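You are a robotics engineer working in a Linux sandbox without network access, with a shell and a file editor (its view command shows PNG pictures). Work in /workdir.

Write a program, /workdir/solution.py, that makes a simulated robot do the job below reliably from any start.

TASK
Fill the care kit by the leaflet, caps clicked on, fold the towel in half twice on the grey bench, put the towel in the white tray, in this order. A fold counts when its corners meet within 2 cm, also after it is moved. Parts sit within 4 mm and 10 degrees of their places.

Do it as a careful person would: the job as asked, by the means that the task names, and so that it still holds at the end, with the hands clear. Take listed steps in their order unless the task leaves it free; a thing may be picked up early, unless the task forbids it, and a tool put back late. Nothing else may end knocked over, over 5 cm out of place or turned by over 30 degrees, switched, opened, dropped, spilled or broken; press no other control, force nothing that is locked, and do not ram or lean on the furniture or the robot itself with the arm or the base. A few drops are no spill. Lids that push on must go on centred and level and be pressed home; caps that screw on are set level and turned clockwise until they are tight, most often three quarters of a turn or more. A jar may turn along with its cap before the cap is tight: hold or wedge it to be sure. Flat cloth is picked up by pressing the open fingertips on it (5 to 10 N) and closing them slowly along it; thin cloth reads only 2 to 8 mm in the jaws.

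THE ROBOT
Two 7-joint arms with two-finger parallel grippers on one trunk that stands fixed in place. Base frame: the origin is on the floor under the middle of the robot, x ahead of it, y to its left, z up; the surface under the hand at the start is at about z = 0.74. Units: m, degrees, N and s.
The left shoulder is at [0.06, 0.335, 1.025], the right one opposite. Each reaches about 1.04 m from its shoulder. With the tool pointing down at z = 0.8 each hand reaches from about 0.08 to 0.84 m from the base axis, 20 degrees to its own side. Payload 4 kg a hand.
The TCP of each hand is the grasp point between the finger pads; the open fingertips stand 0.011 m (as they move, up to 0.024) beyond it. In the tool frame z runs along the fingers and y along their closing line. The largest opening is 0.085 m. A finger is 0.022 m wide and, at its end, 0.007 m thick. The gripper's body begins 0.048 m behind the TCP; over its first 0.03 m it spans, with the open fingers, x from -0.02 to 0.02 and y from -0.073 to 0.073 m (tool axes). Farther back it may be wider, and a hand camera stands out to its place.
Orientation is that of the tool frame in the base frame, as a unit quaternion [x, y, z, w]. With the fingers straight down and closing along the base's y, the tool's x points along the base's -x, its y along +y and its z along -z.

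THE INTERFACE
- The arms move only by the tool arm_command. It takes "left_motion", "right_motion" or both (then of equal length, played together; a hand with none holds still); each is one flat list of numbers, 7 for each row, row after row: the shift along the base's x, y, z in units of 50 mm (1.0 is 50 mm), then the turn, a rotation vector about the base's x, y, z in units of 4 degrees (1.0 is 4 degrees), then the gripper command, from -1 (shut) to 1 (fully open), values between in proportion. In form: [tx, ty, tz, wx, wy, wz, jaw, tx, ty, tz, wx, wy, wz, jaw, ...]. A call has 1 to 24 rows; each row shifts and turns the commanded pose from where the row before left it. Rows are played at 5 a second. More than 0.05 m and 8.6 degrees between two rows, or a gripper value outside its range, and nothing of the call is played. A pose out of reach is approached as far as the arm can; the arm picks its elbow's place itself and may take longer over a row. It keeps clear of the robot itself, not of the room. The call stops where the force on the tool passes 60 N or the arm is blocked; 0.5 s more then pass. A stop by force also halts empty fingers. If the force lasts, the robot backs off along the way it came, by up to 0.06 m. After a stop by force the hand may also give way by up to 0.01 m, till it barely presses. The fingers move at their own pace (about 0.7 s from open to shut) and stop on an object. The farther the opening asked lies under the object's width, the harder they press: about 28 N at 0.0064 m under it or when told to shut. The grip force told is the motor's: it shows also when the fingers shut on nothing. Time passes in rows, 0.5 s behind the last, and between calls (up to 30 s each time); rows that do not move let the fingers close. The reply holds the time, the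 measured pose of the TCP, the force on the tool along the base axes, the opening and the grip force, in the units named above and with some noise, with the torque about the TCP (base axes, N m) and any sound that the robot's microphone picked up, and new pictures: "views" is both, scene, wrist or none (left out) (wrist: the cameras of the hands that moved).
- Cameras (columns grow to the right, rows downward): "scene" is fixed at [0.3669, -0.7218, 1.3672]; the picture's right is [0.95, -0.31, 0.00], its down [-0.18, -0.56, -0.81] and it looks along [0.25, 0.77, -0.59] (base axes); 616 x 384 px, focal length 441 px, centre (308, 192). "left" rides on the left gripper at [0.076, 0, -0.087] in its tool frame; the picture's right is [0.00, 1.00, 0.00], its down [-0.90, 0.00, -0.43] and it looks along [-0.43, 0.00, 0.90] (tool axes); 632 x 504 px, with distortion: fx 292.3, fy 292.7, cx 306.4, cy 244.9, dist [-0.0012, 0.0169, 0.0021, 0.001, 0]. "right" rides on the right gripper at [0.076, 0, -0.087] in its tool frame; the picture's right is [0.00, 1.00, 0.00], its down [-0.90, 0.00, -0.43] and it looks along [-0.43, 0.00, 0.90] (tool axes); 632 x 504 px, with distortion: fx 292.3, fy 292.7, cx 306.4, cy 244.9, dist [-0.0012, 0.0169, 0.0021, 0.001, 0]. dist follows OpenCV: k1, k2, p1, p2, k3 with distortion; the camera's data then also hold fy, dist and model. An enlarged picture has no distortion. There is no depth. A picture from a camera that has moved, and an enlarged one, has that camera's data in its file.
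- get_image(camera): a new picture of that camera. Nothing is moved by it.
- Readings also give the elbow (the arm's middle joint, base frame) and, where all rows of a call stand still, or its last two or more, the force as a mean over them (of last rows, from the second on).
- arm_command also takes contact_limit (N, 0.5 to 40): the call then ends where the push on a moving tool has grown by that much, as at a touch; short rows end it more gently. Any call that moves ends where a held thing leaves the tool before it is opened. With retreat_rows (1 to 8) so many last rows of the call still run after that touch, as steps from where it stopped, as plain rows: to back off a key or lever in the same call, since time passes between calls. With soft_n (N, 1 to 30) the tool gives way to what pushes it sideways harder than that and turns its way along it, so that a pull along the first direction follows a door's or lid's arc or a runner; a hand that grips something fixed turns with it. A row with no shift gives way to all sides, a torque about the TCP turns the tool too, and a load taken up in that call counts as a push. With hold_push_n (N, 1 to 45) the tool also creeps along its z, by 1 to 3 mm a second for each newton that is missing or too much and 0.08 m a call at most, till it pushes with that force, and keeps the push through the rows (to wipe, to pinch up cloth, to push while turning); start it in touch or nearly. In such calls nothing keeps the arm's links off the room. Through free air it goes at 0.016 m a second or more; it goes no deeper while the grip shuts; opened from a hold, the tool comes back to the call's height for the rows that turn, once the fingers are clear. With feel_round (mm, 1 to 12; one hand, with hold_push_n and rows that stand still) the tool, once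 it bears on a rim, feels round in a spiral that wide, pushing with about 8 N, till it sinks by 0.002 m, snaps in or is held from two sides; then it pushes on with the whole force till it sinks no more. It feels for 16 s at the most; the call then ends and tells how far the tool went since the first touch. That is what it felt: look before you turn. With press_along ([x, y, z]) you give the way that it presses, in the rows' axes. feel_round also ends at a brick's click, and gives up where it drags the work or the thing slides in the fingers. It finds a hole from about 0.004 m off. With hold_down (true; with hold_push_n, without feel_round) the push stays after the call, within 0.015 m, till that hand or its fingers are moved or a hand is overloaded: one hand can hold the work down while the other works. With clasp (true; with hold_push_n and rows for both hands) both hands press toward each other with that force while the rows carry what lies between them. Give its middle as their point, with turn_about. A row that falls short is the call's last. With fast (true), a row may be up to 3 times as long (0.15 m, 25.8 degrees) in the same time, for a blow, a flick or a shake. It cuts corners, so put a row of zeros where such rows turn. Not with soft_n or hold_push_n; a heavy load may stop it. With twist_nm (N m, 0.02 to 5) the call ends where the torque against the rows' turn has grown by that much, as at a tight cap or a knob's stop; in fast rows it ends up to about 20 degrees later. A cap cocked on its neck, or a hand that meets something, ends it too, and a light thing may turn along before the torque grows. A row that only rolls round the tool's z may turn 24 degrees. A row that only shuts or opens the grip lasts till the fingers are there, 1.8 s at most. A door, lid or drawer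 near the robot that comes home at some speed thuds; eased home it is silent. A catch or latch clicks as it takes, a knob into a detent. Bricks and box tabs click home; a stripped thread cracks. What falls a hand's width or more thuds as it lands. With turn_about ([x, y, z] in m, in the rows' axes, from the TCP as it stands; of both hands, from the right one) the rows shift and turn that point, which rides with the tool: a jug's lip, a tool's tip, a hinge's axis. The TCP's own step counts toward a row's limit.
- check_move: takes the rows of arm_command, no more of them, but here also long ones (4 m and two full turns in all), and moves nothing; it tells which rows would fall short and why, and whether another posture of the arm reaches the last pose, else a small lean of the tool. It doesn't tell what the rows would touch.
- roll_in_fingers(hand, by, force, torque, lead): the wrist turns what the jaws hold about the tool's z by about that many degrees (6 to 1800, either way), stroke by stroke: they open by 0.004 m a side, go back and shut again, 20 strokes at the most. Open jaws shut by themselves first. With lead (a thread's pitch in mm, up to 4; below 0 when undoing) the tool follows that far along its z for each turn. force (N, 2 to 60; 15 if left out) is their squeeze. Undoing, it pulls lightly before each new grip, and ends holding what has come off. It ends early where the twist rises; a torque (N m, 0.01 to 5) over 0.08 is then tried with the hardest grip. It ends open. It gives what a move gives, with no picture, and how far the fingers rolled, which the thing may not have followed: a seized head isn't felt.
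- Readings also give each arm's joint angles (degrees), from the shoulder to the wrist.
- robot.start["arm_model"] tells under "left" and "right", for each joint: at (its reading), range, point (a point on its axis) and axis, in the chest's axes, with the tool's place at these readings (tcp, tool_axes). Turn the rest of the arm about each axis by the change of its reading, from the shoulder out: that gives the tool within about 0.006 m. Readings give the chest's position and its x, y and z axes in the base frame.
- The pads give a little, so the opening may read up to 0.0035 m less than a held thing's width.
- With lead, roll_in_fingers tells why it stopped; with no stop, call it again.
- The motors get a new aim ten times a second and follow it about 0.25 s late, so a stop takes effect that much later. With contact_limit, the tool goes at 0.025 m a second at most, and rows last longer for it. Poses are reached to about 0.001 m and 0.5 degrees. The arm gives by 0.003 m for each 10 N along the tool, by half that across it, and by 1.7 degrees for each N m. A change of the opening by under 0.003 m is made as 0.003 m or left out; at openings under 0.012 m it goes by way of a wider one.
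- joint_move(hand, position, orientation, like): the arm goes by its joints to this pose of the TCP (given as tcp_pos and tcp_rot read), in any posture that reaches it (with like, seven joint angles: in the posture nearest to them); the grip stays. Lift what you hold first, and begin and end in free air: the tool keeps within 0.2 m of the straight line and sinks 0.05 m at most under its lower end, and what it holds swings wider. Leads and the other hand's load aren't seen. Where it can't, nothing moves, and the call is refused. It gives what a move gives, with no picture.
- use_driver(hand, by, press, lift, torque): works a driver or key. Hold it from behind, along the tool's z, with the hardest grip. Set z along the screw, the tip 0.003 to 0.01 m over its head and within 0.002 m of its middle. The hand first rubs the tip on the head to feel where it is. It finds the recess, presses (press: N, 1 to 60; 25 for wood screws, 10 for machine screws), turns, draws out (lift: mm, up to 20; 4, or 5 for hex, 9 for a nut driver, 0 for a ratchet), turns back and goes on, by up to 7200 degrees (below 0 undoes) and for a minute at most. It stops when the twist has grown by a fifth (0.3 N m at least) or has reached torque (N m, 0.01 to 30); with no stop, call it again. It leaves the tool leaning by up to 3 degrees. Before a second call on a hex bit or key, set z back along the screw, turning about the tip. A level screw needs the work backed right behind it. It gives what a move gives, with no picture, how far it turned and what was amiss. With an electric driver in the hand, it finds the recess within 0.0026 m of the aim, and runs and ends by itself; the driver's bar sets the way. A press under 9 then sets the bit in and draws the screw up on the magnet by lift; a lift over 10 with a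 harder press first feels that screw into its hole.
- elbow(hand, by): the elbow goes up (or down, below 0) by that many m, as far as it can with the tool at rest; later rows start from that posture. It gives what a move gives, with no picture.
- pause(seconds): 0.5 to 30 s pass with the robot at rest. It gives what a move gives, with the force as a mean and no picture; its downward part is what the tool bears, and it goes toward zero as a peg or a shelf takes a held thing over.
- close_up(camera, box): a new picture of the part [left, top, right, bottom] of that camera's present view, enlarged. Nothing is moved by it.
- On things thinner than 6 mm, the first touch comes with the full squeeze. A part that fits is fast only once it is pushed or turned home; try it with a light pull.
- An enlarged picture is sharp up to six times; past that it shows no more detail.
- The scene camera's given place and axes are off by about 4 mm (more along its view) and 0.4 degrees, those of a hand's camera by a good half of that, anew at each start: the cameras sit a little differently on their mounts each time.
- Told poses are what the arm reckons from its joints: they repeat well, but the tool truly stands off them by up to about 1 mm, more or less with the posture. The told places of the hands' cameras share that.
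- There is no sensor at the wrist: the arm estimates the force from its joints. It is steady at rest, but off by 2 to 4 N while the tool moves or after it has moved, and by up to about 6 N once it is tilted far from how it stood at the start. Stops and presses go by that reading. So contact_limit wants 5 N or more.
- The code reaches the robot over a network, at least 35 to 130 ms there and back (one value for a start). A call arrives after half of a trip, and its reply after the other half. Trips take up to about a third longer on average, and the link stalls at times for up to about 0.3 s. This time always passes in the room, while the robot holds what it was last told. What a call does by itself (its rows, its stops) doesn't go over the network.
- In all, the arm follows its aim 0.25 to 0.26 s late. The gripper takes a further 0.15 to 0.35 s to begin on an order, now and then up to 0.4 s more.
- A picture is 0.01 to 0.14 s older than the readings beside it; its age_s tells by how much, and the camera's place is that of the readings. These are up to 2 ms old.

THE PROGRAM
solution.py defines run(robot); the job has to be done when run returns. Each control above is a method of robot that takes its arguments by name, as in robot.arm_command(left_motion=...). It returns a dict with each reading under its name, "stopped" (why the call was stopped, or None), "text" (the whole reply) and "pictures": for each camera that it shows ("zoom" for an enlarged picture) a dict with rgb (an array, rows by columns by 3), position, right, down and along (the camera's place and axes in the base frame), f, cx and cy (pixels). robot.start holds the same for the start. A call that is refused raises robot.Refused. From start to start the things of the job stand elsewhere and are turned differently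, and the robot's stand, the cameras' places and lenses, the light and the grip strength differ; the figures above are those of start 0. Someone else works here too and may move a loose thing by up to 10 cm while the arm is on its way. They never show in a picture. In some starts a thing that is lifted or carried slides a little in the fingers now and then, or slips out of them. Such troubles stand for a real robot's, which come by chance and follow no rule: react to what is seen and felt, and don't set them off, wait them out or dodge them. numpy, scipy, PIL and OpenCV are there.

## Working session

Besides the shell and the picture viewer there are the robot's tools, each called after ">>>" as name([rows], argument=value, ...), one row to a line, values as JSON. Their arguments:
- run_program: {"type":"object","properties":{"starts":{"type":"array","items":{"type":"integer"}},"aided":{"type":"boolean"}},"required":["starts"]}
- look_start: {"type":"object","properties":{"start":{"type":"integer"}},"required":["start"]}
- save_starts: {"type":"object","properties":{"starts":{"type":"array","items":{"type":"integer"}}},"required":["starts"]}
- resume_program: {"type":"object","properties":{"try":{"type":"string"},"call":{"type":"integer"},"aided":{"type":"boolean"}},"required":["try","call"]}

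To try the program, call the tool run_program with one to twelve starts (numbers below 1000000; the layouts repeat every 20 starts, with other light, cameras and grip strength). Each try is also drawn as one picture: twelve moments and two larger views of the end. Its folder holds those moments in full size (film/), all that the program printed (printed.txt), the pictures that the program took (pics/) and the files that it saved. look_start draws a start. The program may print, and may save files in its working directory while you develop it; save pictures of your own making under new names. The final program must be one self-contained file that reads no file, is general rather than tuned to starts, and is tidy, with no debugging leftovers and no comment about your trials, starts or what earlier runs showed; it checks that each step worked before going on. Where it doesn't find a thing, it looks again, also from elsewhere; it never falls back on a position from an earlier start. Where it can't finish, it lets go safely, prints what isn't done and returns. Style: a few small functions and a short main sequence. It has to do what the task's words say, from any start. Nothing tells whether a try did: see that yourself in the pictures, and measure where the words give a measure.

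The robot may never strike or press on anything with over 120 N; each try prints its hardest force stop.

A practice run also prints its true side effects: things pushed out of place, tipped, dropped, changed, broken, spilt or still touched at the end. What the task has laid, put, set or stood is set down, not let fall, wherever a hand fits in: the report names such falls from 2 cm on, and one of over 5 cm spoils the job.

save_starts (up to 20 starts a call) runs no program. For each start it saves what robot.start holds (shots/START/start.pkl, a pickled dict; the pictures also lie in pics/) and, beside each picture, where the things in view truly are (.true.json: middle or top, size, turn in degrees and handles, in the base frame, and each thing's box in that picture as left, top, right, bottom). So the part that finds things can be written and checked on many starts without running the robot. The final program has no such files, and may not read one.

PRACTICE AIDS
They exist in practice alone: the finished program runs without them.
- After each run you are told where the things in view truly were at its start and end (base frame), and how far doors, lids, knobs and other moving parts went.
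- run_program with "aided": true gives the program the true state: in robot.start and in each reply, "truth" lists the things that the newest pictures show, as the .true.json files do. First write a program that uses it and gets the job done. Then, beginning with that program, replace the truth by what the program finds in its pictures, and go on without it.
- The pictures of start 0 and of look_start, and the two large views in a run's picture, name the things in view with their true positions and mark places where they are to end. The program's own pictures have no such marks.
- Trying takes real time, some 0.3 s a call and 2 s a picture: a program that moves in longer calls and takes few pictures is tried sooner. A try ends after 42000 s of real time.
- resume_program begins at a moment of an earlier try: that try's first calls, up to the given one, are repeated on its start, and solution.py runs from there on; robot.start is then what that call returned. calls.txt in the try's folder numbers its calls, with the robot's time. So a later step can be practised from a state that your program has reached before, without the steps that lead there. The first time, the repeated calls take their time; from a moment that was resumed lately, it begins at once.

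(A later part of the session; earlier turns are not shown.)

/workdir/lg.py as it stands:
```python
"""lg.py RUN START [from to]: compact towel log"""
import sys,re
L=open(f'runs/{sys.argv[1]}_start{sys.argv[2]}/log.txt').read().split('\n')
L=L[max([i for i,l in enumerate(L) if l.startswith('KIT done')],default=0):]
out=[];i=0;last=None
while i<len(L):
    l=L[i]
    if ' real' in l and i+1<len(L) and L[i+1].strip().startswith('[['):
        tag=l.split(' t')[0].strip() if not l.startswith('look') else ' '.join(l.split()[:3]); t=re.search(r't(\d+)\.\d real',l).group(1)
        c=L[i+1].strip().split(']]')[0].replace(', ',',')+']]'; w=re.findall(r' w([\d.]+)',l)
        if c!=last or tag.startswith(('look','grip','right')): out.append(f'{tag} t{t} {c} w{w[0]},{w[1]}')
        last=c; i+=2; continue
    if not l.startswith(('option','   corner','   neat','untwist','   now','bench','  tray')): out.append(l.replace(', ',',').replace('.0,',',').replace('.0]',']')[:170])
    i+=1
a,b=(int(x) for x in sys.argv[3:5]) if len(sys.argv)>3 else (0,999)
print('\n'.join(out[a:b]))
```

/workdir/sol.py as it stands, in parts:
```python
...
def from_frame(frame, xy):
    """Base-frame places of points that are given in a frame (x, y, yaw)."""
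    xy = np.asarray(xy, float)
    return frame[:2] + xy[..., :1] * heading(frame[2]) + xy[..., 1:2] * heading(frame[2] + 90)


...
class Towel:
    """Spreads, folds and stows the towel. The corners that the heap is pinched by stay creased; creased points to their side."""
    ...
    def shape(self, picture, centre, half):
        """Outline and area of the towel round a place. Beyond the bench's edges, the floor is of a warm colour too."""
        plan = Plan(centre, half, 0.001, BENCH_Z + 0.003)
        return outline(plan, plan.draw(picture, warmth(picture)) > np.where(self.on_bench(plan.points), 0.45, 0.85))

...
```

```bash
cd /workdir; cat t53.py; cat pe.py; python3 t53.py 070 077 078 2>&1 | tail -50
```

```text
"""far corners' z before the folding pass, their droop in fold 2, and the result"""
import sys,glob,re,numpy as np,itertools
for r in sys.argv[1:]:
  for d in sorted(glob.glob(f'runs/{r}_start*')):
    L=open(d+'/log.txt').read().split('\n')
    C=lambda i:np.array(eval(L[i+1].strip().split(']]')[0]+']]'))
    land=[i for i,l in enumerate(L) if l.startswith('landed')]; f2=[i for i,l in enumerate(L) if l.startswith('FOLD2')]
    if not land or not f2: continue
    k=land[0]; lk=max(i for i in range(k) if L[i].startswith('look')); c=C(lk)
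    fl,fr,nl,nr=np.argmax(c[:,0]+c[:,1]),np.argmax(c[:,0]-c[:,1]),np.argmax(c[:,1]-c[:,0]),np.argmin(c[:,0]+c[:,1])
    left=round(eval(re.findall(r'^bench (\[.*?\])','\n'.join(L),re.M)[-1])[1]*1000)
    s=next(i for i in range(k,len(L)) if L[i].startswith('slid')); e=C(f2[0]); en=[i for i,l in enumerate(L) if l.startswith('END')]
    f=lambda e:str([(e[j]-e[fr]).tolist() for j in(nr,nl,fl)]).replace(', ',',')
    print(d[5:8],d[-3:],'FL',fl,'z',c[fl,2],'FR z',c[fr,2],'droop',(C(s)[fl]-[0,left,0])[1:].tolist(),'F2',f(e),'END z',(C(en[0])[[fr,nr,nl,fl],2]).tolist() if en else '')
"""pair errors at the stages"""
import sys,glob,pickle,numpy as np,itertools
for d in sorted(glob.glob(f'runs/{sys.argv[1]}_start*')):
    out=[]; L=open(d+'/log.txt').read().split('\n'); k=0
    for i,l in enumerate(L):
        tag=l.split(' ')[0]
        if ' real' not in l or tag not in('off','landed','over','patted','laid','freed','unpinched','straddled','hung','END','ironed','FOLD2','slid','under','gripped','offered','both','passed','overtray'): continue
        try: c=np.array(eval(L[i+1].strip().split(']]')[0]+']]'))
        except Exception: continue
        if tag=='landed': k=1; continue
        if tag=='over': k=2
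        if k==1:
            i=np.argsort(c[:,1]); a=lambda p:(lambda q:(c[q[1]]-c[q[0]]).round().astype(int).tolist())(sorted(p,key=lambda j:c[j,2]))
            out.append(f"F1 L{a(i[2:])} R{a(i[:2])}")
        elif k==2:
            m=max(np.linalg.norm(a-b) for a,b in itertools.combinations(c,2)); m2=max(np.linalg.norm((a-b)[:2]) for a,b in itertools.combinations(c,2))
            out.append(f"{tag[:5]} {m:.0f}/{m2:.0f}")
    print(d.split('_start')[-1],' | '.join(out).replace(', ',','))
070 320 FL 2 z 1 FR z 3 droop [24, -10] F2 [[-2,-3,5],[2,-5,6],[8,-5,8]] END z [5, 12, 13, 13]
070 321 FL 2 z 1 FR z 6 droop [23, -10] F2 [[4,-5,6],[7,-7,7],[7,-13,10]] END z [7, 30, 30, 33]
070 322 FL 2 z 1 FR z 4 droop [22, -14] F2 [[-3,0,3],[2,-9,6],[7,-5,8]] END z [5, 10, 11, 12]
070 323 FL 2 z 1 FR z 14 droop [22, -11] F2 [[-1,-1,2],[11,9,3],[6,-2,5]] END z [5, 7, 21, 26]
070 324 FL 2 z 1 FR z 3 droop [24, -9] F2 [[-1,0,3],[5,-6,3],[5,-3,5]] END z [5, 27, 27, 30]
070 325 FL 2 z 1 FR z 1 droop [23, -11] F2 [[1,0,10],[1,-3,13],[7,-4,15]] END z [5, 14, 13, 15]
070 326 FL 1 z 1 FR z 6 droop [20, -14] F2 [[8,3,7],[-5,-6,0],[11,3,10]] END z [6, 9, 5, 12]
070 327 FL 2 z 1 FR z 3 droop [23, -13] F2 [[-5,-1,2],[2,-6,6],[9,-4,9]] END z [5, 8, 12, 12]
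070 328 FL 2 z 1 FR z 4 droop [24, -11] F2 [[-5,3,2],[4,-7,1],[5,-5,3]] END z [5, 6, 7, 9]
070 330 FL 2 z 1 FR z 2 droop [20, -13] F2 [[-9,4,3],[-5,-7,6],[-7,-4,6]] END z [5, 9, 12, 12]
070 331 FL 2 z 1 FR z 3 droop [24, -7] F2 [[2,-2,9],[-1,0,10],[6,-8,11]] END z [5, 10, 6, 10]
077 332 FL 2 z 1 FR z 3 droop [24, -9] F2 [[-8,-1,6],[1,-8,7],[1,-3,8]] END z [5, 9, 12, 12]
077 333 FL 2 z 1 FR z 4 droop [22, -21] F2 [[0,-4,6],[6,-10,11],[9,-11,10]] END z [5, 10, 13, 15]
077 334 FL 2 z 1 FR z 9 droop [23, -18] F2 [[-2,-2,4],[-5,-3,8],[5,-8,8]] END z [5, 10, 11, 12]
077 335 FL 2 z 1 FR z 9 droop [24, -8] F2 [[-3,-3,4],[8,5,13],[3,-6,17]] END z [5, 11, 12, 14]
077 336 FL 1 z 13 FR z 1 droop [9, -26] F2 [[14,-6,-1],[6,-6,7],[24,0,18]] END z [6, 7, 13, 23]
077 337 FL 2 z 1 FR z 5 droop [22, -13] F2 [[2,-3,3],[9,-2,15],[8,-2,17]] END z [5, 7, 16, 14]
077 338 FL 2 z 1 FR z 5 droop [19, -17] F2 [[-9,-3,2],[4,-9,11],[6,-11,12]] END z [5, 8, 13, 13]
077 339 FL 2 z 1 FR z 6 droop [18, -17] F2 [[-6,1,6],[4,-3,12],[-3,-1,11]] END z [5, 10, 15, 13]
077 340 FL 2 z 1 FR z 3 droop [21, -15] F2 [[-2,1,2],[5,-4,7],[8,-4,8]] END z [5, 8, 10, 12]
077 341 FL 1 z 16 FR z 1 droop [2, -24] F2 [[-8,-2,-2],[-2,-9,10],[27,16,20]] END z [5, 9, 22, 25]
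077 342 FL 2 z 1 FR z 4 droop [21, -14] F2 [[4,-5,6],[8,-6,13],[11,-6,14]] END z [5, 9, 14, 14]
077 343 FL 2 z 1 FR z 4 droop [23, -7] F2 [[2,-4,10],[32,12,3],[10,-6,8]] END z [5, 12, 8, 11]
078 344 FL 2 z 1 FR z 3 droop [24, -10] F2 [[-5,2,2],[4,-11,1],[0,-9,2]] END z 
078 345 FL 2 z 4 FR z 26 droop [26, -4] F2 [[9,-9,2],[4,-3,4],[8,-11,4]] END z 
078 347 FL 2 z 1 FR z 35 droop [18, -27] F2 [[9,-12,4],[9,-9,9],[19,-8,26]] END z 
078 349 FL 2 z 1 FR z 1 droop [23, -10] F2 [[2,-2,1],[5,-10,5],[1,-7,5]] END z 
078 351 FL 2 z 1 FR z 1 droop [26, -25] F2 [[-2,-13,2],[3,-15,6],[13,-19,5]] END z 
078 352 FL 2 z 5 FR z 1 droop [17, -18] F2 [[3,-4,0],[11,10,9],[-1,-3,12]] END z 
078 354 FL 2 z 5 FR z 32 droop [22, -11] F2 [[-9,1,6],[-4,-6,6],[-7,-3,7]] END z 
078 355 FL 2 z 1 FR z 8 droop [22, -10] F2 [[-3,-2,8],[15,5,9],[1,-6,12]] END z 
```

```bash
cd /workdir; cat > t55.py <<'E'
"""corner offsets from the bottom corner: after fold 2, and in the tray (in the lay frame)"""
import sys,glob,re,numpy as np,itertools
A=[];B=[]
for r in sys.argv[1:]:
  for d in sorted(glob.glob(f'runs/{r}_start*')):
    L=open(d+'/log.txt').read().split('\n')
    C=lambda i:np.array(eval(L[i+1].strip().split(']]')[0]+']]'))
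    f2=[i for i,l in enumerate(L) if l.startswith('FOLD2')]; tr=[l for l in L if l.startswith('in tray')]; en=[i for i,l in enumerate(L) if l.startswith('END')]
    if not f2 or not tr: continue
    e=C(f2[-1]); t=np.array(eval(tr[-1][8:]),float)
    for k in range(4):
        if (t.mean(0)<0).all(): break
        t=t@np.array([[0,1],[-1,0]])
    t=np.c_[t,C(en[-1])[:,2]]
    f=lambda e:str([(e[j]-e[3]).astype(int).tolist() for j in(0,1,2)]).replace(', ',',')
    sl=[i for i,l in enumerate(L) if l.startswith('slid') and i>f2[-1]]; s=C(sl[0]); gr=C([i for i,l in enumerate(L) if l.startswith('gripped')][-1])
    m=lambda c:round(max(np.linalg.norm(a-b) for a,b in itertools.combinations(c,2)))
    print(d[5:8],d[-3:],'F2',f(e),m(e),'slid',m(s),'grip',m(gr),'END',f(t),m(t),'at',t[3].astype(int).tolist())
E
python3 t55.py 077; grep -n "neat" runs/077_start340/log.txt | tail -2
```

```text
077 332 F2 [[-8,-1,6],[1,-8,7],[1,-3,8]] 11 slid 13 grip 23 END [[-8,-1,4],[-4,0,7],[-1,3,7]] 9 at [-75, -77, 5]
077 333 F2 [[0,-4,6],[6,-10,11],[9,-11,10]] 17 slid 25 grip 18 END [[-4,-1,5],[0,-2,8],[1,0,10]] 10 at [-74, -69, 5]
077 334 F2 [[-2,-2,4],[-5,-3,8],[5,-8,8]] 12 slid 19 grip 18 END [[-9,1,5],[-10,4,6],[-7,3,7]] 12 at [-65, -73, 5]
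077 335 F2 [[-3,-3,4],[8,5,13],[3,-6,17]] 18 slid 28 grip 31 END [[-6,0,6],[3,15,7],[-9,7,9]] 18 at [-72, -75, 5]
077 336 F2 [[-14,6,1],[10,6,19],[-8,0,8]] 30 slid 31 grip 29 END [[-11,-1,-1],[2,12,16],[-11,6,6]] 25 at [-62, -78, 7]
077 337 F2 [[2,-3,3],[9,-2,15],[8,-2,17]] 19 slid 28 grip 22 END [[1,1,2],[2,2,11],[5,7,9]] 12 at [-76, -79, 5]
077 338 F2 [[-9,-3,2],[4,-9,11],[6,-11,12]] 20 slid 29 grip 22 END [[-11,-4,3],[-4,-6,8],[-4,-1,8]] 12 at [-74, -72, 5]
077 339 F2 [[-6,1,6],[4,-3,12],[-3,-1,11]] 13 slid 18 grip 19 END [[-8,2,5],[-3,3,10],[-9,10,8]] 16 at [-71, -80, 5]
077 340 F2 [[-2,1,2],[5,-4,7],[8,-4,8]] 13 slid 18 grip 19 END [[-3,1,3],[-3,3,5],[0,7,7]] 10 at [-78, -83, 5]
077 341 F2 [[8,2,2],[35,18,22],[6,-7,12]] 45 slid 49 grip 46 END [[5,1,-4],[37,16,16],[11,-11,13]] 43 at [-91, -67, 9]
077 342 F2 [[4,-5,6],[8,-6,13],[11,-6,14]] 19 slid 30 grip 19 END [[-1,0,4],[8,-2,9],[6,3,9]] 12 at [-82, -73, 5]
077 343 F2 [[2,-4,10],[32,12,3],[10,-6,8]] 35 slid 35 grip 35 END [[-1,-2,7],[14,14,3],[-1,8,6]] 22 at [-80, -82, 5]
307:   neat [156.0, 157.0] 0.0222 0.903
309:Not done: put the towel in the tray (the towel does not lie neatly in the tray).
```

```bash
cd /workdir; cat > t56.py <<'E'
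"""fold 1 errors beside the grips and the near-left tip of the look before the last pass"""
import sys,glob,re,numpy as np
for r in sys.argv[1:]:
  for d in sorted(glob.glob(f'runs/{r}_start*')):
    L=open(d+'/log.txt').read().split('\n')
    C=lambda i:np.array(eval(L[i+1].strip().split(']]')[0]+']]'))
    land=[i for i,l in enumerate(L) if l.startswith('landed')]
    if not land: continue
    k=land[0]; lk=max(i for i in range(k) if L[i].startswith('look')); c=C(lk)
    fl,fr,nl,nr=np.argmax(c[:,0]+c[:,1]),np.argmax(c[:,0]-c[:,1]),np.argmax(c[:,1]-c[:,0]),np.argmin(c[:,0]+c[:,1])
    e=C(next(i for i in range(k,len(L)) if L[i].startswith('FOLD1')))
    g=lambda t:[l for l in L[lk:k] if t in l][-1].split(t)[1].split(' w')[0].replace(', ',',')
    cor=[l for l in L[lk:k] if l.startswith('   corner')]; ed=[l for l in L[lk:k] if l.startswith('   edge')]
    print(d[5:8],d[-3:],nl,'F1 L',(e[nl]-e[fl]).tolist(),'R',(e[nr]-e[fr]).tolist(),'gripL',g('left off'),'gripR',g('right off'),'z',c[nl,2],c[nr,2],re.findall(r'\], (\d+, [\d.]+)\)',cor[-1]),ed[-1][7:].replace(' overhang',''),len(ed))
E
python3 t56.py 070 077 078
```

```text
070 320 1 F1 L [-3, -4, 0] R [3, 0, 16] gripL  [[-20,0,-22]] gripR  [[-28,-7,-27]] z 1 21 ['83, 0.8']  0.0 0.012 0.012 1
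070 321 1 F1 L [3, -7, 2] R [6, -4, 10] gripL  [[-21,1,-22]] gripR  [[-28,-3,-24]] z 1 8 ['82, 0.79']  0.0 0.013 0.013 1
070 322 1 F1 L [-4, -1, 2] R [-2, 1, 6] gripL  [[-21,3,-24]] gripR  [[-27,-4,-24]] z 1 7 ['81, 0.76']  0.0 0.013 0.013 1
070 323 1 F1 L [6, -7, 1] R [0, 1, 2] gripL  [[-21,-8,-13]] gripR  [[-22,2,-22]] z 1 1 ['93, 0.51']  -0.008 0.019 0.019 1
070 324 1 F1 L [0, -1, 2] R [2, 2, 4] gripL  [[-20,2,-23]] gripR  [[-22,1,-24]] z 1 3 ['83, 0.81']  0.0 0.017 0.017 1
070 325 1 F1 L [-1, -6, 2] R [5, 2, 12] gripL  [[-20,2,-23]] gripR  [[-30,0,-24]] z 2 13 ['179, 0.0', '113, 0.05']  -0.011 0.012 0.012 1
070 326 0 F1 L [-10, 0, 15] R [22, 1, 12] gripL  [[-21,11,-27]] gripR  [[-18,-11,-22]] z 11 14 ['73, 0.41']  0.0 0.019 0.019 1
070 327 1 F1 L [-6, -2, 2] R [3, 3, 5] gripL  [[-21,2,-24]] gripR  [[-25,1,-21]] z 1 8 ['80, 0.61']  0.0 0.009 0.009 1
070 328 1 F1 L [-1, 0, 2] R [-4, 3, 7] gripL  [[-23,2,-18]] gripR  [[-25,0,-23]] z 1 5 ['81, 0.67']  0.0 0.013 0.013 1
070 330 1 F1 L [2, 2, 1] R [-8, 5, 6] gripL  [[-24,1,-17]] gripR  [[-29,-2,-20]] z 1 8 ['91, 0.9']  -0.001 0.012 0.012 1
070 331 1 F1 L [-3, -10, 4] R [6, 0, 11] gripL  [[-22,1,-15]] gripR  [[-32,3,-19]] z 5 22 ['87, 0.84']  0.0 0.013 0.013 1
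077 332 1 F1 L [0, 2, 2] R [-5, 0, 6] gripL  [[-24,-7,-23]] gripR  [[-28,-3,-21]] z 1 8 ['85, 0.84']  0.0 0.017 0.017 1
077 333 1 F1 L [-3, -4, 0] R [3, -3, 7] gripL  [[-25,-1,-26]] gripR  [[-28,0,-25]] z 1 8 ['80, 0.52']  -0.002 0.019 0.019 1
077 334 1 F1 L [-7, -9, -1] R [0, 0, 8] gripL  [[-23,0,-19]] gripR  [[-22,1,-25]] z 1 6 ['87, 0.95']  0.0 0.014 0.014 1
077 335 1 F1 L [4, -10, 3] R [3, 0, 9] gripL  [[-19,-10,-15]] gripR  [[-23,1,-22]] z 1 9 ['99, 0.32', '116, 0.01']  -0.003 0.018 0.018 1
077 336 2 F1 L [-10, -6, 12] R [14, -6, 4] gripL  [[-24,0,-25]] gripR  [[-22,3,-23]] z 1 5 ['102, 0.5']  -0.003 0.018 0.018 1
077 337 1 F1 L [7, -5, 1] R [7, 0, 3] gripL  [[-15,-14,-20]] gripR  [[-22,1,-19]] z 1 2 ['94, 0.91']  -0.002 0.018 0.018 1
077 338 1 F1 L [2, -4, 2] R [-2, -2, 8] gripL  [[-18,-10,-21]] gripR  [[-25,1,-19]] z 1 9 ['87, 0.41']  -0.003 0.021 0.021 1
077 339 1 F1 L [6, 0, 2] R [-5, 2, 8] gripL  [[-16,-11,-15]] gripR  [[-26,-1,-23]] z 1 8 ['84, 0.36']  -0.007 0.015 0.015 1
077 340 1 F1 L [-4, -6, 0] R [-2, 2, 3] gripL  [[-24,2,-13]] gripR  [[-23,0,-25]] z 1 5 ['84, 0.65']  0.0 0.01 0.01 1
077 341 2 F1 L [-16, -4, 0] R [2, -2, 2] gripL  [[-22,-8,-18]] gripR  [[-34,12,-26]] z 1 1 ['93, 0.96']  -0.004 0.013 0.013 1
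077 342 1 F1 L [-3, -5, 1] R [7, -5, 7] gripL  [[-25,-7,-24]] gripR  [[-29,1,-20]] z 1 9 ['86, 0.84']  -0.001 0.009 0.009 1
077 343 1 F1 L [11, -7, 11] R [4, -3, 10] gripL  [[-10,12,-5]] gripR  [[-26,-11,-23]] z 1 18 ['96, 0.58']  -0.004 0.016 0.016 1
078 344 1 F1 L [1, 0, 2] R [-1, 3, 1] gripL  [[-24,-1,-24]] gripR  [[-24,1,-22]] z 1 2 ['88, 0.98']  0.0 0.015 0.015 1
078 345 1 F1 L [-4, -10, -1] R [8, -4, 6] gripL  [[-25,-1,-23]] gripR  [[-25,0,-25]] z 2 4 ['86, 0.83']  0.0 0.012 0.012 1
078 347 3 F1 L [-11, -9, 0] R [11, -7, 3] gripL  [[-30,-2,-19]] gripR  [[-22,1,-28]] z 1 1 ['87, 0.95']  0.0 0.019 0.019 1
078 349 1 F1 L [3, -3, 3] R [4, -1, 4] gripL  [[-24,0,-23]] gripR  [[-22,2,-23]] z 1 3 ['88, 0.94']  0.0 0.014 0.014 1
078 351 1 F1 L [-9, -9, -2] R [10, -2, 5] gripL  [[-26,-3,-22]] gripR  [[-28,-6,-26]] z 1 9 ['83, 0.85']  0.0 0.013 0.013 1
078 352 1 F1 L [10, -6, 2] R [3, -1, 1] gripL  [[-18,-11,-13]] gripR  [[-25,1,-24]] z 1 6 ['89, 0.69']  -0.006 0.018 0.018 1
078 354 1 F1 L [2, 0, 2] R [-7, 2, 8] gripL  [[-24,2,-20]] gripR  [[-25,0,-19]] z 1 7 ['89, 0.94']  0.0 0.015 0.015 1
078 355 1 F1 L [11, -6, 2] R [3, 1, 12] gripL  [[-16,-13,-17]] gripR  [[-23,0,-20]] z 1 9 ['91, 0.88']  0.0 0.017 0.017 1
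```

```bash
cd /workdir; for rs in "078 351" "078 345" "078 347" "077 341" "077 336" "078 344" "077 333"; do echo "== $rs"; python3 lg.py $rs | grep -A7 "^arc" | grep "^arc\|near err\|^landed\|^off\|^FOLD1" | tail -4 | cut -c1-130; done
```

```text
== 078 351
arc t478 [[359,-41,95],[352,223,87],[320,240,3],[317,-56,5]] w1.5,1.5
   near err [([0,-1],'z',3,'gap',1),([2,1],'z',5,'gap',4)] 294
landed t481 [[326,-48,31],[323,230,21],[322,240,4],[314,-54,6]] w1.5,1.5
off t486 [[325,-58,11],[312,231,1],[321,240,3],[315,-56,6]] w17.7,18.4
== 078 345
arc t488 [[364,1,92],[354,271,92],[322,289,10],[317,-5,3]] w1.6,1.6
   near err [([-1,-4],'z',10,'gap',0),([5,-1],'z',3,'gap',0)] 290
landed t490 [[335,-4,29],[324,276,29],[322,289,10],[319,-5,3]] w1.6,1.6
off t496 [[326,-9,9],[318,280,6],[322,290,7],[318,-5,3]] w17.6,18.4
== 078 347
arc t346 [[517,-38,92],[473,-44,1],[470,245,8],[495,233,87]] w2.0,2.0
   near err [([-6,-5],'z',8,'gap',-2),([4,0],'z',1,'gap',5)] 284
landed t348 [[493,-45,31],[476,-50,1],[469,246,1],[461,235,23]] w2.0,2.0
off t357 [[483,-55,4],[472,-48,1],[469,247,1],[458,238,1]] w17.7,18.0
== 077 341
arc t629 [[376,27,10],[368,318,1],[398,315,84],[423,28,82]] w1.7,2.0
   near err [([0,0],'z',1,'gap',0),([-6,4],'z',10,'gap',-9)] 287
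landed t632 [[373,28,11],[369,317,1],[369,314,25],[394,24,21]] w1.7,2.0
off t636 [[371,26,2],[369,318,1],[353,314,1],[373,24,4]] w18.4,17.7
== 077 336
arc t643 [[416,-16,4],[421,273,1],[452,265,91],[464,-8,89]] w1.9,1.9
   near err [([-2,-5],'z',1,'gap',6),([0,0],'z',4,'gap',-8)] 284
landed t645 [[415,-16,5],[424,276,1],[420,269,28],[432,-15,27]] w1.9,1.9
off t650 [[415,-17,3],[422,276,1],[412,270,13],[429,-23,7]] w17.9,17.6
== 078 344
arc t413 [[449,64,90],[434,335,91],[392,348,4],[403,53,1]] w1.6,2.0
   near err [([0,-1],'z',4,'gap',3),([7,0],'z',1,'gap',0)] 294
landed t415 [[422,62,28],[394,343,25],[389,348,4],[413,51,1]] w1.6,2.0
off t420 [[411,54,2],[390,348,4],[389,348,2],[412,51,1]] w17.6,17.6
== 077 333
arc t493 [[442,4,97],[432,270,91],[394,282,2],[394,-9,1]] w1.5,1.5
   near err [([1,1],'z',2,'gap',2),([3,-2],'z',1,'gap',0)] 294
landed t496 [[410,0,36],[400,274,29],[395,282,1],[395,-10,1]] w1.5,1.5
off t501 [[398,-13,8],[391,278,1],[394,282,1],[395,-10,1]] w17.6,18.5
```

```bash
cd /workdir; echo empty; grep -h "^pat \|^patted " runs/078_*/log.txt | grep -o " w[0-9.]*" | awk 'NR%2==1' | sort | uniq -c; echo one layer; grep -h "^held\|^arc\|^landed" runs/07[078]_*/log.txt | grep -o " w[0-9.]*" | sort | uniq -c; python3 lg.py 078 350 | sed -n 22,62p | cut -c1-140
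```

```text
empty
     32  w0.0
one layer
      1  w1.4
     85  w1.5
     93  w1.6
     20  w1.7
     49  w1.9
     86  w2.0
     16  w2.1
      9  w2.2
      1  w2.4
look area 0.0662 t115 [[504,-59,1],[583,192,19],[311,284,-5],[318,-11,1]] w85.3,85.3
[([316,-12],91,0.87),([502,-60],76,0.57),([586,195],110,0.22),([310,253],92,0.98)]
pressed t123 [[504,-59,1],[583,192,19],[311,284,-7],[318,-11,1]] w45.2,44.5
shut t125 [[498,-60,1],[583,193,19],[313,272,-3],[344,-3,4]] w2.3,2.1
lifted t130 [[255,-91,54],[274,153,28],[246,192,301],[265,-74,285]] w2.3,2.1
span 0.155
drawn t141 [[289,-106,12],[271,182,1],[495,206,61],[509,-74,40]] w2.3,2.1
look area 0.0796 t149 [[290,-106,12],[272,182,1],[566,210,2],[527,-78,4]] w85.3,85.3
[([288,-109],76,0.59),([556,-80],87,0.93),([567,209],89,0.92),([272,174],102,0.42)]
flank t164 [[321,-140,62],[261,131,1],[548,143,2],[424,-122,14]] w2.3,69.9
flank t166 [[322,-140,61],[261,131,1],[548,143,2],[424,-122,14]] w2.3,69.9
   flank [-7,-14,-12] 0.1
   tip err [-2,2,-5]
rightgrip t173 [[321,-144,60],[261,131,1],[548,143,2],[424,-122,14]] w2.3,1.6
    right off [[-22,2,-29]] w 1.6
find t181 [[282,-98,42],[259,133,1],[547,143,3],[421,-121,3]] w85.3,1.6
slid t190 [[311,-4,43],[300,236,51],[575,227,2],[440,-31,4]] w84.8,1.6
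find t191 [[312,-6,42],[252,195,117],[478,295,0],[447,5,4]] w84.8,2.1
   edge -0.014 overhang 0.022 0.022
under t200 [[312,-7,41],[289,189,1],[483,272,-29],[446,6,4]] w79.3,1.6
gripped t204 [[312,-7,41],[289,189,1],[483,275,-28],[446,6,4]] w0.0,1.6
slid t220 [[312,3,41],[294,213,1],[498,273,-33],[447,11,6]] w84.0,1.6
   edge 0.0 overhang 0.03 0.03
under t230 [[312,3,41],[294,214,1],[498,273,-33],[447,11,6]] w78.0,1.6
gripped t235 [[312,3,41],[294,216,1],[499,273,-32],[447,11,6]] w0.0,1.6
slid t250 [[313,-10,41],[294,208,1],[499,272,-26],[450,4,3]] w84.0,1.6
find t251 [[312,-10,41],[294,208,1],[499,272,-26],[450,4,3]] w84.0,1.6
   edge 0.0 overhang 0.023 0.023
under t260 [[312,-10,41],[293,208,1],[499,272,-26],[450,4,3]] w78.0,1.6
gripped t265 [[312,-10,41],[294,209,1],[499,272,-26],[450,4,3]] w0.0,1.6
Beginning anew: the left hand did not get the towel's edge
look area 0.0435 t285 [[318,-22,22],[294,211,1],[499,272,-26],[450,4,3]] w85.3,85.3
[([292,207],95,0.69),([311,-27],76,0.53),([476,1],89,0.97)]
pressed t293 [[326,-22,24],[293,211,1],[499,272,-26],[450,4,3]] w43.9,44.5
shut t296 [[385,-6,27],[311,198,1],[490,276,-28],[449,6,4]] w8.1,7.5
lifted t301 [[307,-66,326],[238,104,279],[281,166,109],[260,-67,152]] w3.1,3.6
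span 0.124
drawn t312 [[550,-69,83],[480,119,31],[349,191,2],[416,-93,7]] w3.1,3.6
look area 0.0576 t321 [[532,-84,27],[488,119,8],[353,199,2],[410,-86,4]] w82.7,82.7
[([409,-89],87,0.85),([540,-87],94,0.02),([566,-80],79,0.02),([538,218],116,0.17),([353,198],91,0.99)]
shut t332 [[535,-85,26],[487,119,7],[373,191,23],[438,-74,1]] w7.5,8.3
```

```bash
cd /workdir; cat t54.py; for d in 077_start336 078_start347 078_start348 077_start341 078_start353 070_start326; do ls runs/$d | grep "look" | tr '\n' ' '; echo; done; for rs in "077 336" "078 347"; do python3 lg.py $rs | sed -n 2,12p | cut -c1-150; done
```

```text
"""recovery grips on stored look pictures"""
import sys,glob,pickle,numpy as np,cv2,re
import sol; from sol import *
sol.print=lambda *a,**k:None
tiles=[]
for a in sys.argv[1:]:
    r,s,n=a.split('_'); d=pickle.load(open(f'runs/{r}_start{s}/snap_{n}_look.pkl','rb')); p=d['wide']['left']
    b=eval(re.findall(r'^bench (\[.*?\])',open(f'runs/{r}_start{s}/log.txt').read(),re.M)[-1])
    t=Towel(None); t.front,t.left=b[:2]; pts,area=t.shape(p,d['corners'].mean(axis=0)[:2],0.35)
    o=ranked(pts,[k for k in tips(pts) if t.on_bench(k.place)],True,X); im=p['rgb'][:,:,::-1].copy()
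    for k,(w,g) in list(enumerate(o[:2]))[::-1]:
        e=[tuple(project(p,at_height(q.place+0.026*q.inward,0.74)).astype(int).tolist()) for q in g.ends.values()]
        cv2.line(im,*e,[(255,0,0),(0,200,0)][k],2); cv2.circle(im,e[0],5,(255,255,255),-1); cv2.putText(im,f'{w:.2f}',(5,40+20*k),0,0.6,[(255,0,0),(0,200,0)][k],2)
    cv2.putText(im,a,(5,18),0,0.6,(255,255,255),2); tiles.append(cv2.resize(im[:400,60:560],(400,320),interpolation=cv2.INTER_AREA))
while len(tiles)%4: tiles.append(tiles[0]*0)
cv2.imwrite('viz/a.png',np.vstack([np.hstack(tiles[i:i+4]) for i in range(0,len(tiles),4)]))
snap_00_look.pkl snap_02_look.pkl snap_04_look.pkl snap_06_look.pkl snap_08_look.pkl snap_10_look.pkl snap_12_look.pkl snap_20_look.pkl 
snap_00_look.pkl snap_02_look.pkl snap_04_look.pkl snap_12_look.pkl snap_22_look.pkl 
snap_00_look.pkl snap_02_look.pkl snap_04_look.pkl snap_05_look.pkl snap_07_look.pkl 
snap_00_look.pkl snap_02_look.pkl snap_05_look.pkl snap_07_look.pkl snap_09_look.pkl snap_11_look.pkl snap_19_look.pkl 
snap_00_look.pkl snap_02_look.pkl snap_10_look.pkl snap_17_look.pkl snap_19_look.pkl snap_27_look.pkl snap_35_look.pkl 
snap_00_look.pkl snap_02_look.pkl snap_12_look.pkl snap_14_look.pkl snap_22_look.pkl 
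look area 0.0223 t266 [[728,-9,4],[707,91,1],[554,55,2],[591,-24,1]] w85.1,85.1
[([545,-33],95,0.39),([729,-29],121,0.07),([761,2],80,0.66),([710,127],57,0.01),([613,120],108,0.05),([585,111],123,0.0),([522,40],116,0.12)]
pressed t276 [[753,12,1],[703,89,1],[554,55,2],[591,-24,1]] w43.5,43.5
shut t279 [[741,47,26],[685,70,1],[553,56,1],[589,-26,1]] w6.4,2.4
lifted t284 [[457,64,321],[432,92,295],[419,133,46],[458,-20,124]] w3.5,2.4
span 0.153
drawn t297 [[658,45,68],[620,146,44],[380,202,2],[432,-10,1]] w3.5,2.4
look area 0.0585 t306 [[706,28,3],[638,151,1],[381,205,2],[433,-9,1]] w84.8,84.5
[([708,34],66,0.17),([660,191],96,0.63),([381,206],91,0.99)]
pressed t314 [[707,28,3],[644,152,1],[381,205,3],[433,-9,1]] w44.5,44.8
shut t318 [[713,16,3],[647,151,1],[386,172,11],[433,-9,1]] w4.0,4.0
look area 0.0216 t22 [[637,-41,5],[622,64,1],[468,40,2],[494,-46,1]] w85.3,85.3
[([451,-50],100,0.33),([636,-64],121,0.06),([667,-34],83,0.78),([633,57],117,0.0),([633,88],48,0.0),([524,96],99,0.14),([500,84],122,0.0),([429,18],10
pressed t31 [[649,-35,3],[622,63,1],[468,40,2],[494,-46,1]] w44.1,44.7
shut t34 [[625,-46,1],[602,62,1],[468,40,2],[493,-46,1]] w6.4,9.3
lifted t38 [[468,-39,281],[484,56,294],[502,37,60],[510,-89,107]] w3.5,8.7
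span 0.147
drawn t50 [[659,-45,40],[674,113,46],[428,91,1],[503,-134,1]] w3.5,8.7
look area 0.0582 t59 [[705,-69,5],[699,112,1],[434,95,1],[504,-131,1]] w83.2,85.3
[([504,-134],83,0.86),([721,-61],109,0.1),([720,123],90,0.67),([437,119],65,0.04)]
pressed t69 [[708,-69,6],[699,111,1],[433,95,1],[504,-131,1]] w44.7,44.7
shut t72 [[723,-63,1],[696,115,1],[443,66,1],[497,-123,1]] w3.5,4.3
```

```bash
cd /workdir; python3 t54.py 077_336_00 078_347_00 078_348_00 078_346_00 077_336_02 078_347_02 078_348_02 078_346_02 077_341_02 070_326_02 078_353_10 078_353_02
```

```text
(no output)
```

View /workdir/viz/a.png

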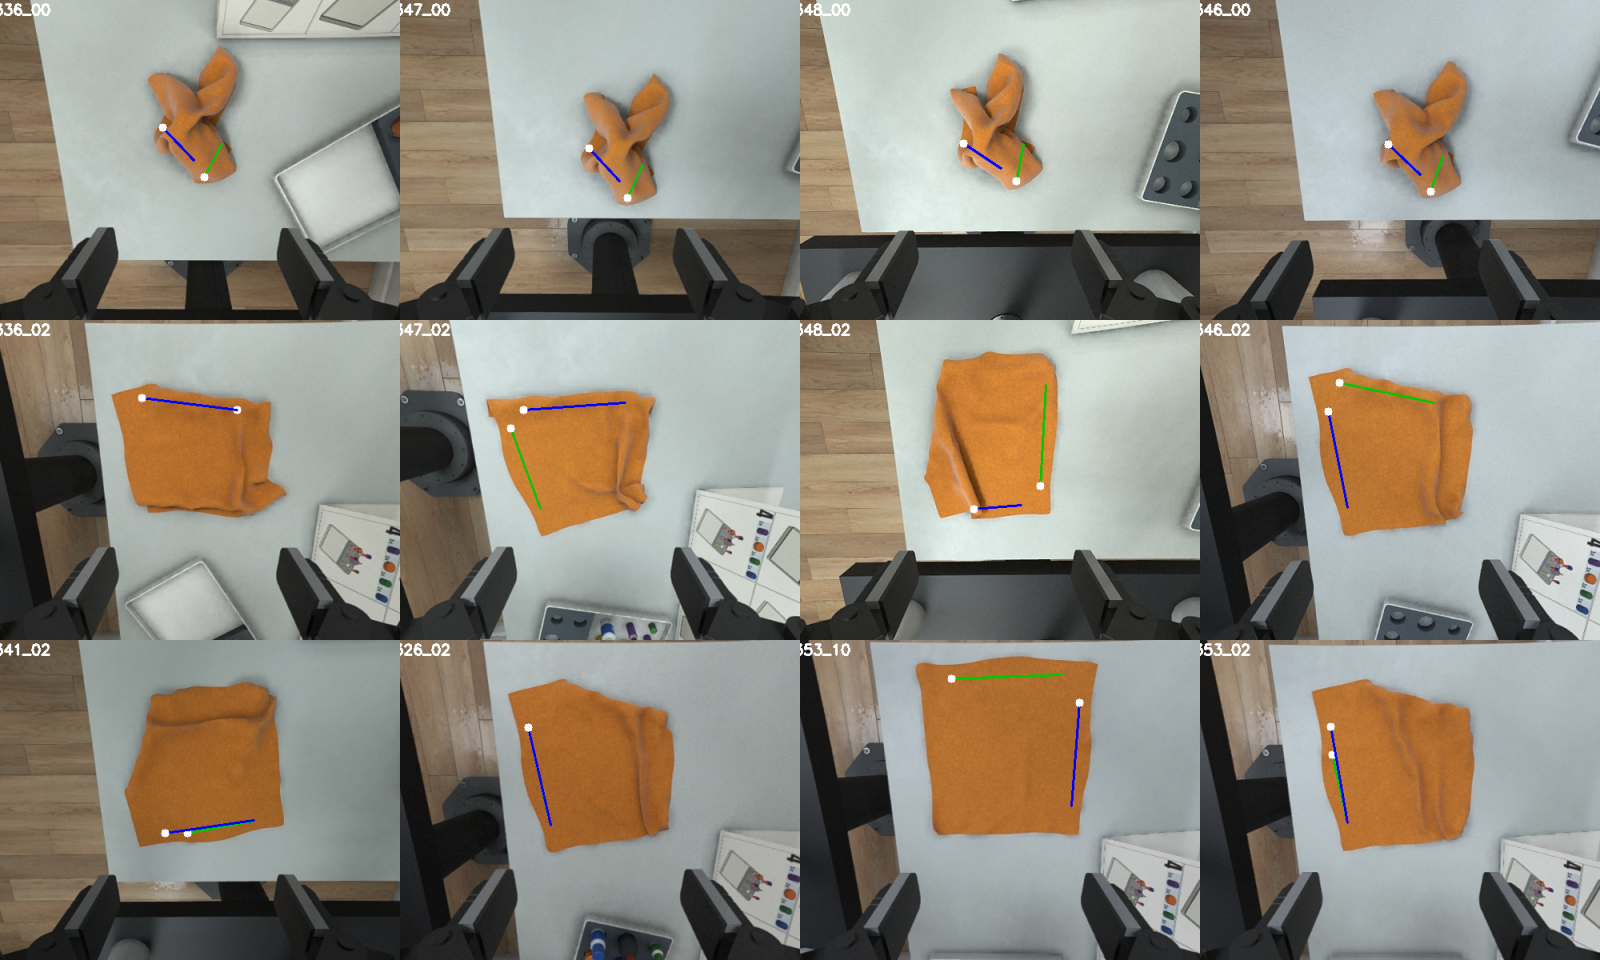

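```bash
cd /workdir; python3 lg.py 078 353 | sed -n 24,42p | cut -c1-130; echo; python3 lg.py 077 341 | sed -n 9,24p | cut -c1-130; echo;  python3 lg.py 070 326 | sed -n 9,30p | cut -c1-130; cat z2.py | head -30; ls runs/078_start353 | head -40 | tr '\n' ' '
```

```text
span 0.245
drawn t133 [[393,-5,21],[369,279,1],[649,265,41],[649,15,43]] w2.0,1.7
off t137 [[393,-5,21],[371,278,1],[668,278,1],[665,-10,5]] w17.7,17.7
look area 0.0853 t142 [[393,-5,21],[371,278,1],[668,278,1],[665,-10,5]] w85.3,85.3
[([387,-12],90,0.48),([668,-14],82,0.76),([668,280],89,0.98),([374,277],73,0.28)]
flank t157 [[393,2,93],[362,221,1],[650,194,1],[532,-76,6]] w2.7,70.0
flank t159 [[393,2,92],[362,221,1],[650,194,1],[532,-76,6]] w2.7,70.0
   flank [-24,26,-16] 0.1
   tip err [5,-6,-40]
rightgrip t167 [[405,-27,86],[362,221,1],[650,194,1],[532,-76,6]] w2.7,1.7
    right off [[-8,-3,-62]] w 1.7
find t175 [[390,-23,68],[360,228,1],[650,194,1],[538,-78,5]] w85.3,1.7
slid t182 [[372,23,67],[344,277,1],[637,276,1],[568,-11,5]] w85.3,1.7
   edge 0.0 overhang -0.023 -0.023
slid t191 [[371,41,71],[348,304,72],[620,306,1],[577,13,5]] w84.3,2.0
find t192 [[372,33,68],[307,234,1],[588,314,1],[592,19,5]] w85.3,1.7
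   edge 0.0 overhang -0.015 -0.015
slid t199 [[372,20,68],[302,254,1],[587,326,-6],[593,32,5]] w85.3,1.7
   edge 0.0 overhang -0.004 -0.004

look area 0.0694 t305 [[586,69,12],[578,218,1],[329,288,2],[373,0,1]] w83.6,85.3
[([372,-2],85,0.86),([599,246],117,0.1),([328,287],92,0.99)]
flank t322 [[510,-19,1],[546,140,1],[334,239,3],[433,-21,55]] w7.1,70.4
   flank [34,-8,-13] 0.2
   tip err [0,-2,0]
rightgrip t330 [[493,-16,1],[544,137,1],[334,239,3],[422,-7,46]] w7.1,2.4
flank t334 [[494,-15,1],[544,137,1],[334,239,3],[431,-12,47]] w7.1,70.4
   flank [48,-24,-25] 3.1
   tip err [16,-27,-4]
   flank [47,-22,-35] 1.4
   tip err [15,-26,-14]
Beginning anew: the right hand did not get the corner
look area 0.0498 t348 [[492,-18,1],[544,138,1],[333,241,3],[435,0,1]] w85.3,85.3
[([502,-44],106,0.37),([580,149],124,0.04),([334,241],91,0.99)]
pressed t356 [[492,-18,1],[544,138,1],[334,242,2],[430,3,1]] w43.9,44.9
shut t359 [[489,-22,1],[543,139,1],[376,243,3],[387,21,10]] w2.4,5.4

look area 0.0702 t295 [[651,144,4],[633,319,1],[380,386,2],[433,102,1]] w85.3,85.3
[([435,102],81,0.48),([670,151],110,0.22),([379,386],91,0.99)]
flank t310 [[619,58,1],[610,263,1],[372,341,1],[483,85,56]] w2.5,70.5
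   flank [14,8,-25] 0.6
   tip err [-8,8,-13]
rightgrip t319 [[610,58,1],[610,263,1],[372,341,1],[481,84,56]] w2.5,2.0
    right off [[-19,9,-39]] w 1.5
find t328 [[624,60,1],[610,263,1],[373,346,2],[428,95,43]] w85.3,1.5
slid t336 [[613,172,1],[599,362,1],[454,469,1],[403,191,43]] w85.3,2.0
find t337 [[619,169,1],[598,361,1],[451,466,1],[402,191,43]] w85.3,1.5
   edge 0.0 overhang 0.015 0.015
gripped t350 [[619,169,1],[598,361,1],[451,466,1],[402,191,43]] w0.0,1.5
slid t365 [[626,164,1],[600,358,1],[449,459,1],[402,181,43]] w84.5,1.5
   edge 0.0 overhang 0.007 0.007
gripped t379 [[626,164,1],[600,358,1],[449,459,1],[402,181,43]] w0.0,1.5
slid t394 [[632,191,1],[577,385,1],[449,468,0],[402,191,43]] w84.5,1.5
   edge 0.0 overhang 0.013 0.013
under t404 [[632,191,1],[577,385,1],[448,468,1],[402,191,43]] w77.2,1.5
gripped t409 [[632,191,1],[577,385,1],[447,468,-1],[402,191,43]] w0.0,1.5
Beginning anew: the left hand did not get the towel's edge
look area 0.0563 t420 [[632,191,1],[577,385,1],[447,468,0],[403,182,1]] w84.0,85.3
[([406,181],82,0.11),([630,190],70,0.25)]
"""z2.py ncols width  RUN_start:tag:cam[:w] ...  (tag may be regex; cam scene/left/right; w = wide picture)"""
import sys,glob,pickle,re,numpy as np,cv2
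from sol import project
cols,W=int(sys.argv[1]),int(sys.argv[2]); tiles=[]
for a in sys.argv[3:]:
    run,tag,cams,*w=a.split(':')
    r,ss=run.split('_')
    for s in ss.split(','):
      for f in sorted(glob.glob(f'runs/{r}_start{s}/snap_*.pkl')):
        name=f.split('snap_')[-1][:-4]
        if not re.fullmatch(r'(\d+_)?('+tag+')(_\\w+)?',name): continue
        d=pickle.load(open(f,'rb'))
        for cam in cams.split(','):
            p=d['wide' if w else 'zoom'].get(cam)
            if p is None: continue
            im=p['rgb'][:,:,::-1].copy(); k=W/im.shape[1]; im=cv2.resize(im,(W,int(W*0.8)),interpolation=cv2.INTER_AREA); ky=im.shape[0]/p['rgb'].shape[0]
            for j,(u,v) in enumerate(project(p,d['corners'])):
                if abs(u)<5000 and abs(v)<5000: cv2.circle(im,(int(u*k),int(v*ky)),2,[(0,0,255),(0,255,0),(255,0,0),(255,0,255)][j],-1)
            cv2.putText(im,f'{s} {name} {cam[0]}',(3,12),0,0.42,(0,0,0),3); cv2.putText(im,f'{s} {name} {cam[0]}',(3,12),0,0.42,(255,255,255),1)
            tiles.append(im)
while len(tiles)%cols: tiles.append(tiles[0]*0)
cv2.imwrite('viz/a.png',np.vstack([np.hstack(tiles[i:i+cols]) for i in range(0,len(tiles),cols)]))
print(len(tiles))
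calls.txt film film.png joints.jsonl log.txt pics printed.txt snap_00_look.pkl snap_01_lifted.pkl snap_02_look.pkl snap_03_find.pkl snap_04_rightgrip.pkl snap_05_find.pkl snap_06_find.pkl snap_07_gripped.pkl snap_08_lifted.pkl snap_09_off.pkl snap_10_look.pkl snap_11_find.pkl snap_12_rightgrip.pkl snap_13_find.pkl snap_14_find.pkl snap_15_find.pkl snap_16_find.pkl snap_17_look.pkl snap_18_lifted.pkl snap_19_look.pkl snap_20_find.pkl snap_21_rightgrip.pkl snap_22_find.pkl snap_23_find.pkl snap_24_gripped.pkl snap_25_lifted.pkl snap_26_off.pkl snap_27_look.pkl snap_28_find.pkl snap_29_rightgrip.pkl snap_30_find.pkl snap_31_find.pkl snap_32_gripped.pkl 
```

```bash
cd /workdir; cat > t57.py <<'E'
"""the near edge measured after a pull (unclamped) beside the true corner"""
import sys,glob,pickle,numpy as np,re
import sol; from sol import *
sol.print=lambda *a,**k:None
out={}
for r in sys.argv[1:]:
  for d in sorted(glob.glob(f'runs/{r}_start*')):
    txt=open(d+'/log.txt').read(); b=re.findall(r'^bench (\[.*?\])',txt,re.M)
    if not b: continue
    b=np.array(eval(b[-1])); t=Towel(None); t.front,t.left=from_frame(b,[0,-0.15])[0],from_frame(b,[0.12,0])[1]
    L=txt.split('\n'); ev=[]
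    for i,l in enumerate(L):
        if l.startswith('   edge'):
            j=max(k for k in range(i) if L[k].startswith('find')); ev.append((float(re.search(r't(\d+\.\d) real',L[j]).group(1)),l))
    for f in sorted(glob.glob(d+'/snap_*_find.pkl')):
        s=pickle.load(open(f,'rb')); m=[l for tt,l in ev if abs(tt-s['t'])<0.06]
        if not m: continue
        c=s['corners']; k=np.argmax(c[:,1]-c[:,0]); n=int((np.linalg.norm(c-c[k],axis=1)<0.06).sum())
        if n==4: continue
        pts=t.shape(s['wide']['left'],c[k,:2]+[0.02,-0.035],0.17)[0]
        x=pts[np.abs(pts[:,1]-t.left+0.012)<0.012,0].min(initial=9)
        ahead=s['pose']['left']
        out.setdefault(n,[]).append((d[-3:],round((x-c[k,0])*1000),m[0].split()[1]))
for n,v in out.items(): print(n,' '.join(f'{a}:{b}({float(c)*1000:.0f})' for a,b,c in v))
E
python3 t57.py 077 078
```

```text
1 332:-1(0) 332:-3(0) 333:-3(0) 333:-6(-2) 334:-1(-1) 334:-2(0) 335:-1(-1) 335:-8(-3) 336:-10(0) 336:-4(-3) 337:-2(0) 337:-9(-2) 338:-1(-1) 338:-5(-3) 339:0(-1) 339:-9(-7) 340:0(-4) 340:-2(0) 341:-1(0) 341:-5(-4) 342:0(0) 342:0(-1) 343:-2(-1) 343:-7(-4) 344:-1(0) 344:-1(0) 344:0(0) 344:0(0) 345:-3(-1) 345:1(-4) 345:-3(0) 345:0(0) 346:0(-2) 346:-6(0) 346:-6(-4) 346:1(-5) 347:0(0) 347:0(-4) 347:1(0) 348:-2(0) 349:0(0) 349:-1(0) 349:0(0) 350:-2(-1) 350:44(-14) 350:22(0) 350:38(0) 350:-4(-1) 350:-2(-1) 351:-2(0) 351:-5(0) 351:-2(-0) 351:-1(0) 352:0(-3) 352:-13(-7) 352:-11(-8) 352:-1(-3) 352:-8(-6) 353:-2(0) 353:77(0) 353:100(0) 353:80(0) 353:-3(-1) 353:-1(-1) 353:-2(0) 354:-2(-1) 354:-1(0) 354:-2(0) 355:-9(-7) 355:-2(0) 355:-7(0)
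2 332:1(0) 333:0(0) 334:2(-3) 335:0(0) 336:2(0) 337:-6(-6) 338:-2(-4) 339:1(0) 340:3(0) 341:-3(-5) 342:4(0) 343:-3(-1) 344:0(0) 345:-2(0) 347:3(0) 347:3(0) 347:3(0) 349:0(0) 351:3(0) 352:2(0) 354:1(0) 355:0(0)
```

```bash
cd /workdir; for r in 070 077 078; do for d in runs/${r}_start*; do s=${d##*start}; python3 lg.py $r $s | awk -v s="$s" '/^look area/{a=$3; l=$0; getline t; getline n; if (a>0.066 && n ~ /^pressed/) print s, l, "\n     ", t}' | cut -c1-150; done; done; grep -h "^   edge" runs/077_*/log.txt | awk '$4!=$5' | cut -c1-50 | tr '\n' ';'
```

```text
336 look area 0.0696 t343 [[469,-86,2],[642,1,1],[664,262,9],[390,196,1]] w83.2,83.2 
      [([470,-84],72,0.29),([663,-24],98,0.21),([665,258],87,0.0),([642,270],99,0.0),([388,198],84,0.86)]
336 look area 0.0848 t378 [[661,-11,15],[376,5,1],[377,293,1],[657,287,15]] w85.1,83.2 
      [([378,5],83,0.18),([663,-11],70,0.33),([660,287],99,0.82),([379,296],93,0.92)]
336 look area 0.0710 t449 [[375,-57,13],[367,231,1],[647,208,9],[572,-71,9]] w85.1,82.9 
      [([371,-63],62,0.13),([571,-77],79,0.6),([647,204],104,0.57),([369,230],85,0.16)]
341 look area 0.0751 t419 [[337,40,1],[611,48,18],[633,287,5],[344,275,4]] w85.3,85.3 
      [([336,40],72,0.42),([619,51],104,0.51),([633,316],80,0.46),([341,303],86,0.95)]
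346 look area 0.0754 t194 [[385,184,8],[406,465,-7],[693,414,1],[597,143,11]] w85.2,85.2 
      [([601,143],84,0.38),([693,417],89,0.99),([382,185],72,0.39)]
346 look area 0.0859 t315 [[693,143,1],[684,426,11],[391,430,3],[393,141,1]] w85.2,85.2 
      [([395,142],80,0.28),([691,143],83,0.86),([690,432],83,0.6),([393,428],95,0.75)]
346 look area 0.0844 t434 [[429,71,1],[711,56,13],[741,338,2],[449,356,1]] w85.2,85.2 
      [([436,66],77,0.29),([714,50],80,0.36),([742,338],97,0.88),([452,356],74,0.13)]
346 look area 0.0668 t470 [[505,183,1],[381,353,1],[650,392,10],[618,113,3]] w83.7,85.2 
      [([663,106],91,0.92),([659,386],72,0.31),([382,351],78,0.4)]
350 look area 0.0662 t115 [[504,-59,1],[583,192,19],[311,284,-5],[318,-11,1]] w85.3,85.3 
      [([316,-12],91,0.87),([502,-60],76,0.57),([586,195],110,0.22),([310,253],92,0.98)]
352 look area 0.0760 t212 [[286,41,1],[317,320,-10],[599,274,1],[519,-8,2]] w84.7,85.3 
      [([287,47],81,0.73),([519,-8],86,0.93),([598,274],90,0.99)]
   edge 0.0 overhang 0.026 0.027;   edge -0.003 overhang 0.021 0.026;   edge 0.0 overhang 0.028 0.029;   edge -0.007 overhang 0.023 0.03;   edge 0.0 overhang 0.027 0.026;   edge 0.0 overhang 0.036 0.024;   edge 0.0 overhang 0.03 0.028;   edge 0.0 overhang 0.034 0.025;   edge 0.0 overhang 0.023 0.03;   edge -0.002 overhang 0.027 0.031;   edge 0.0 overhang 0.029 0.027;   edge 0.0 overhang 0.035 0.031;
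```

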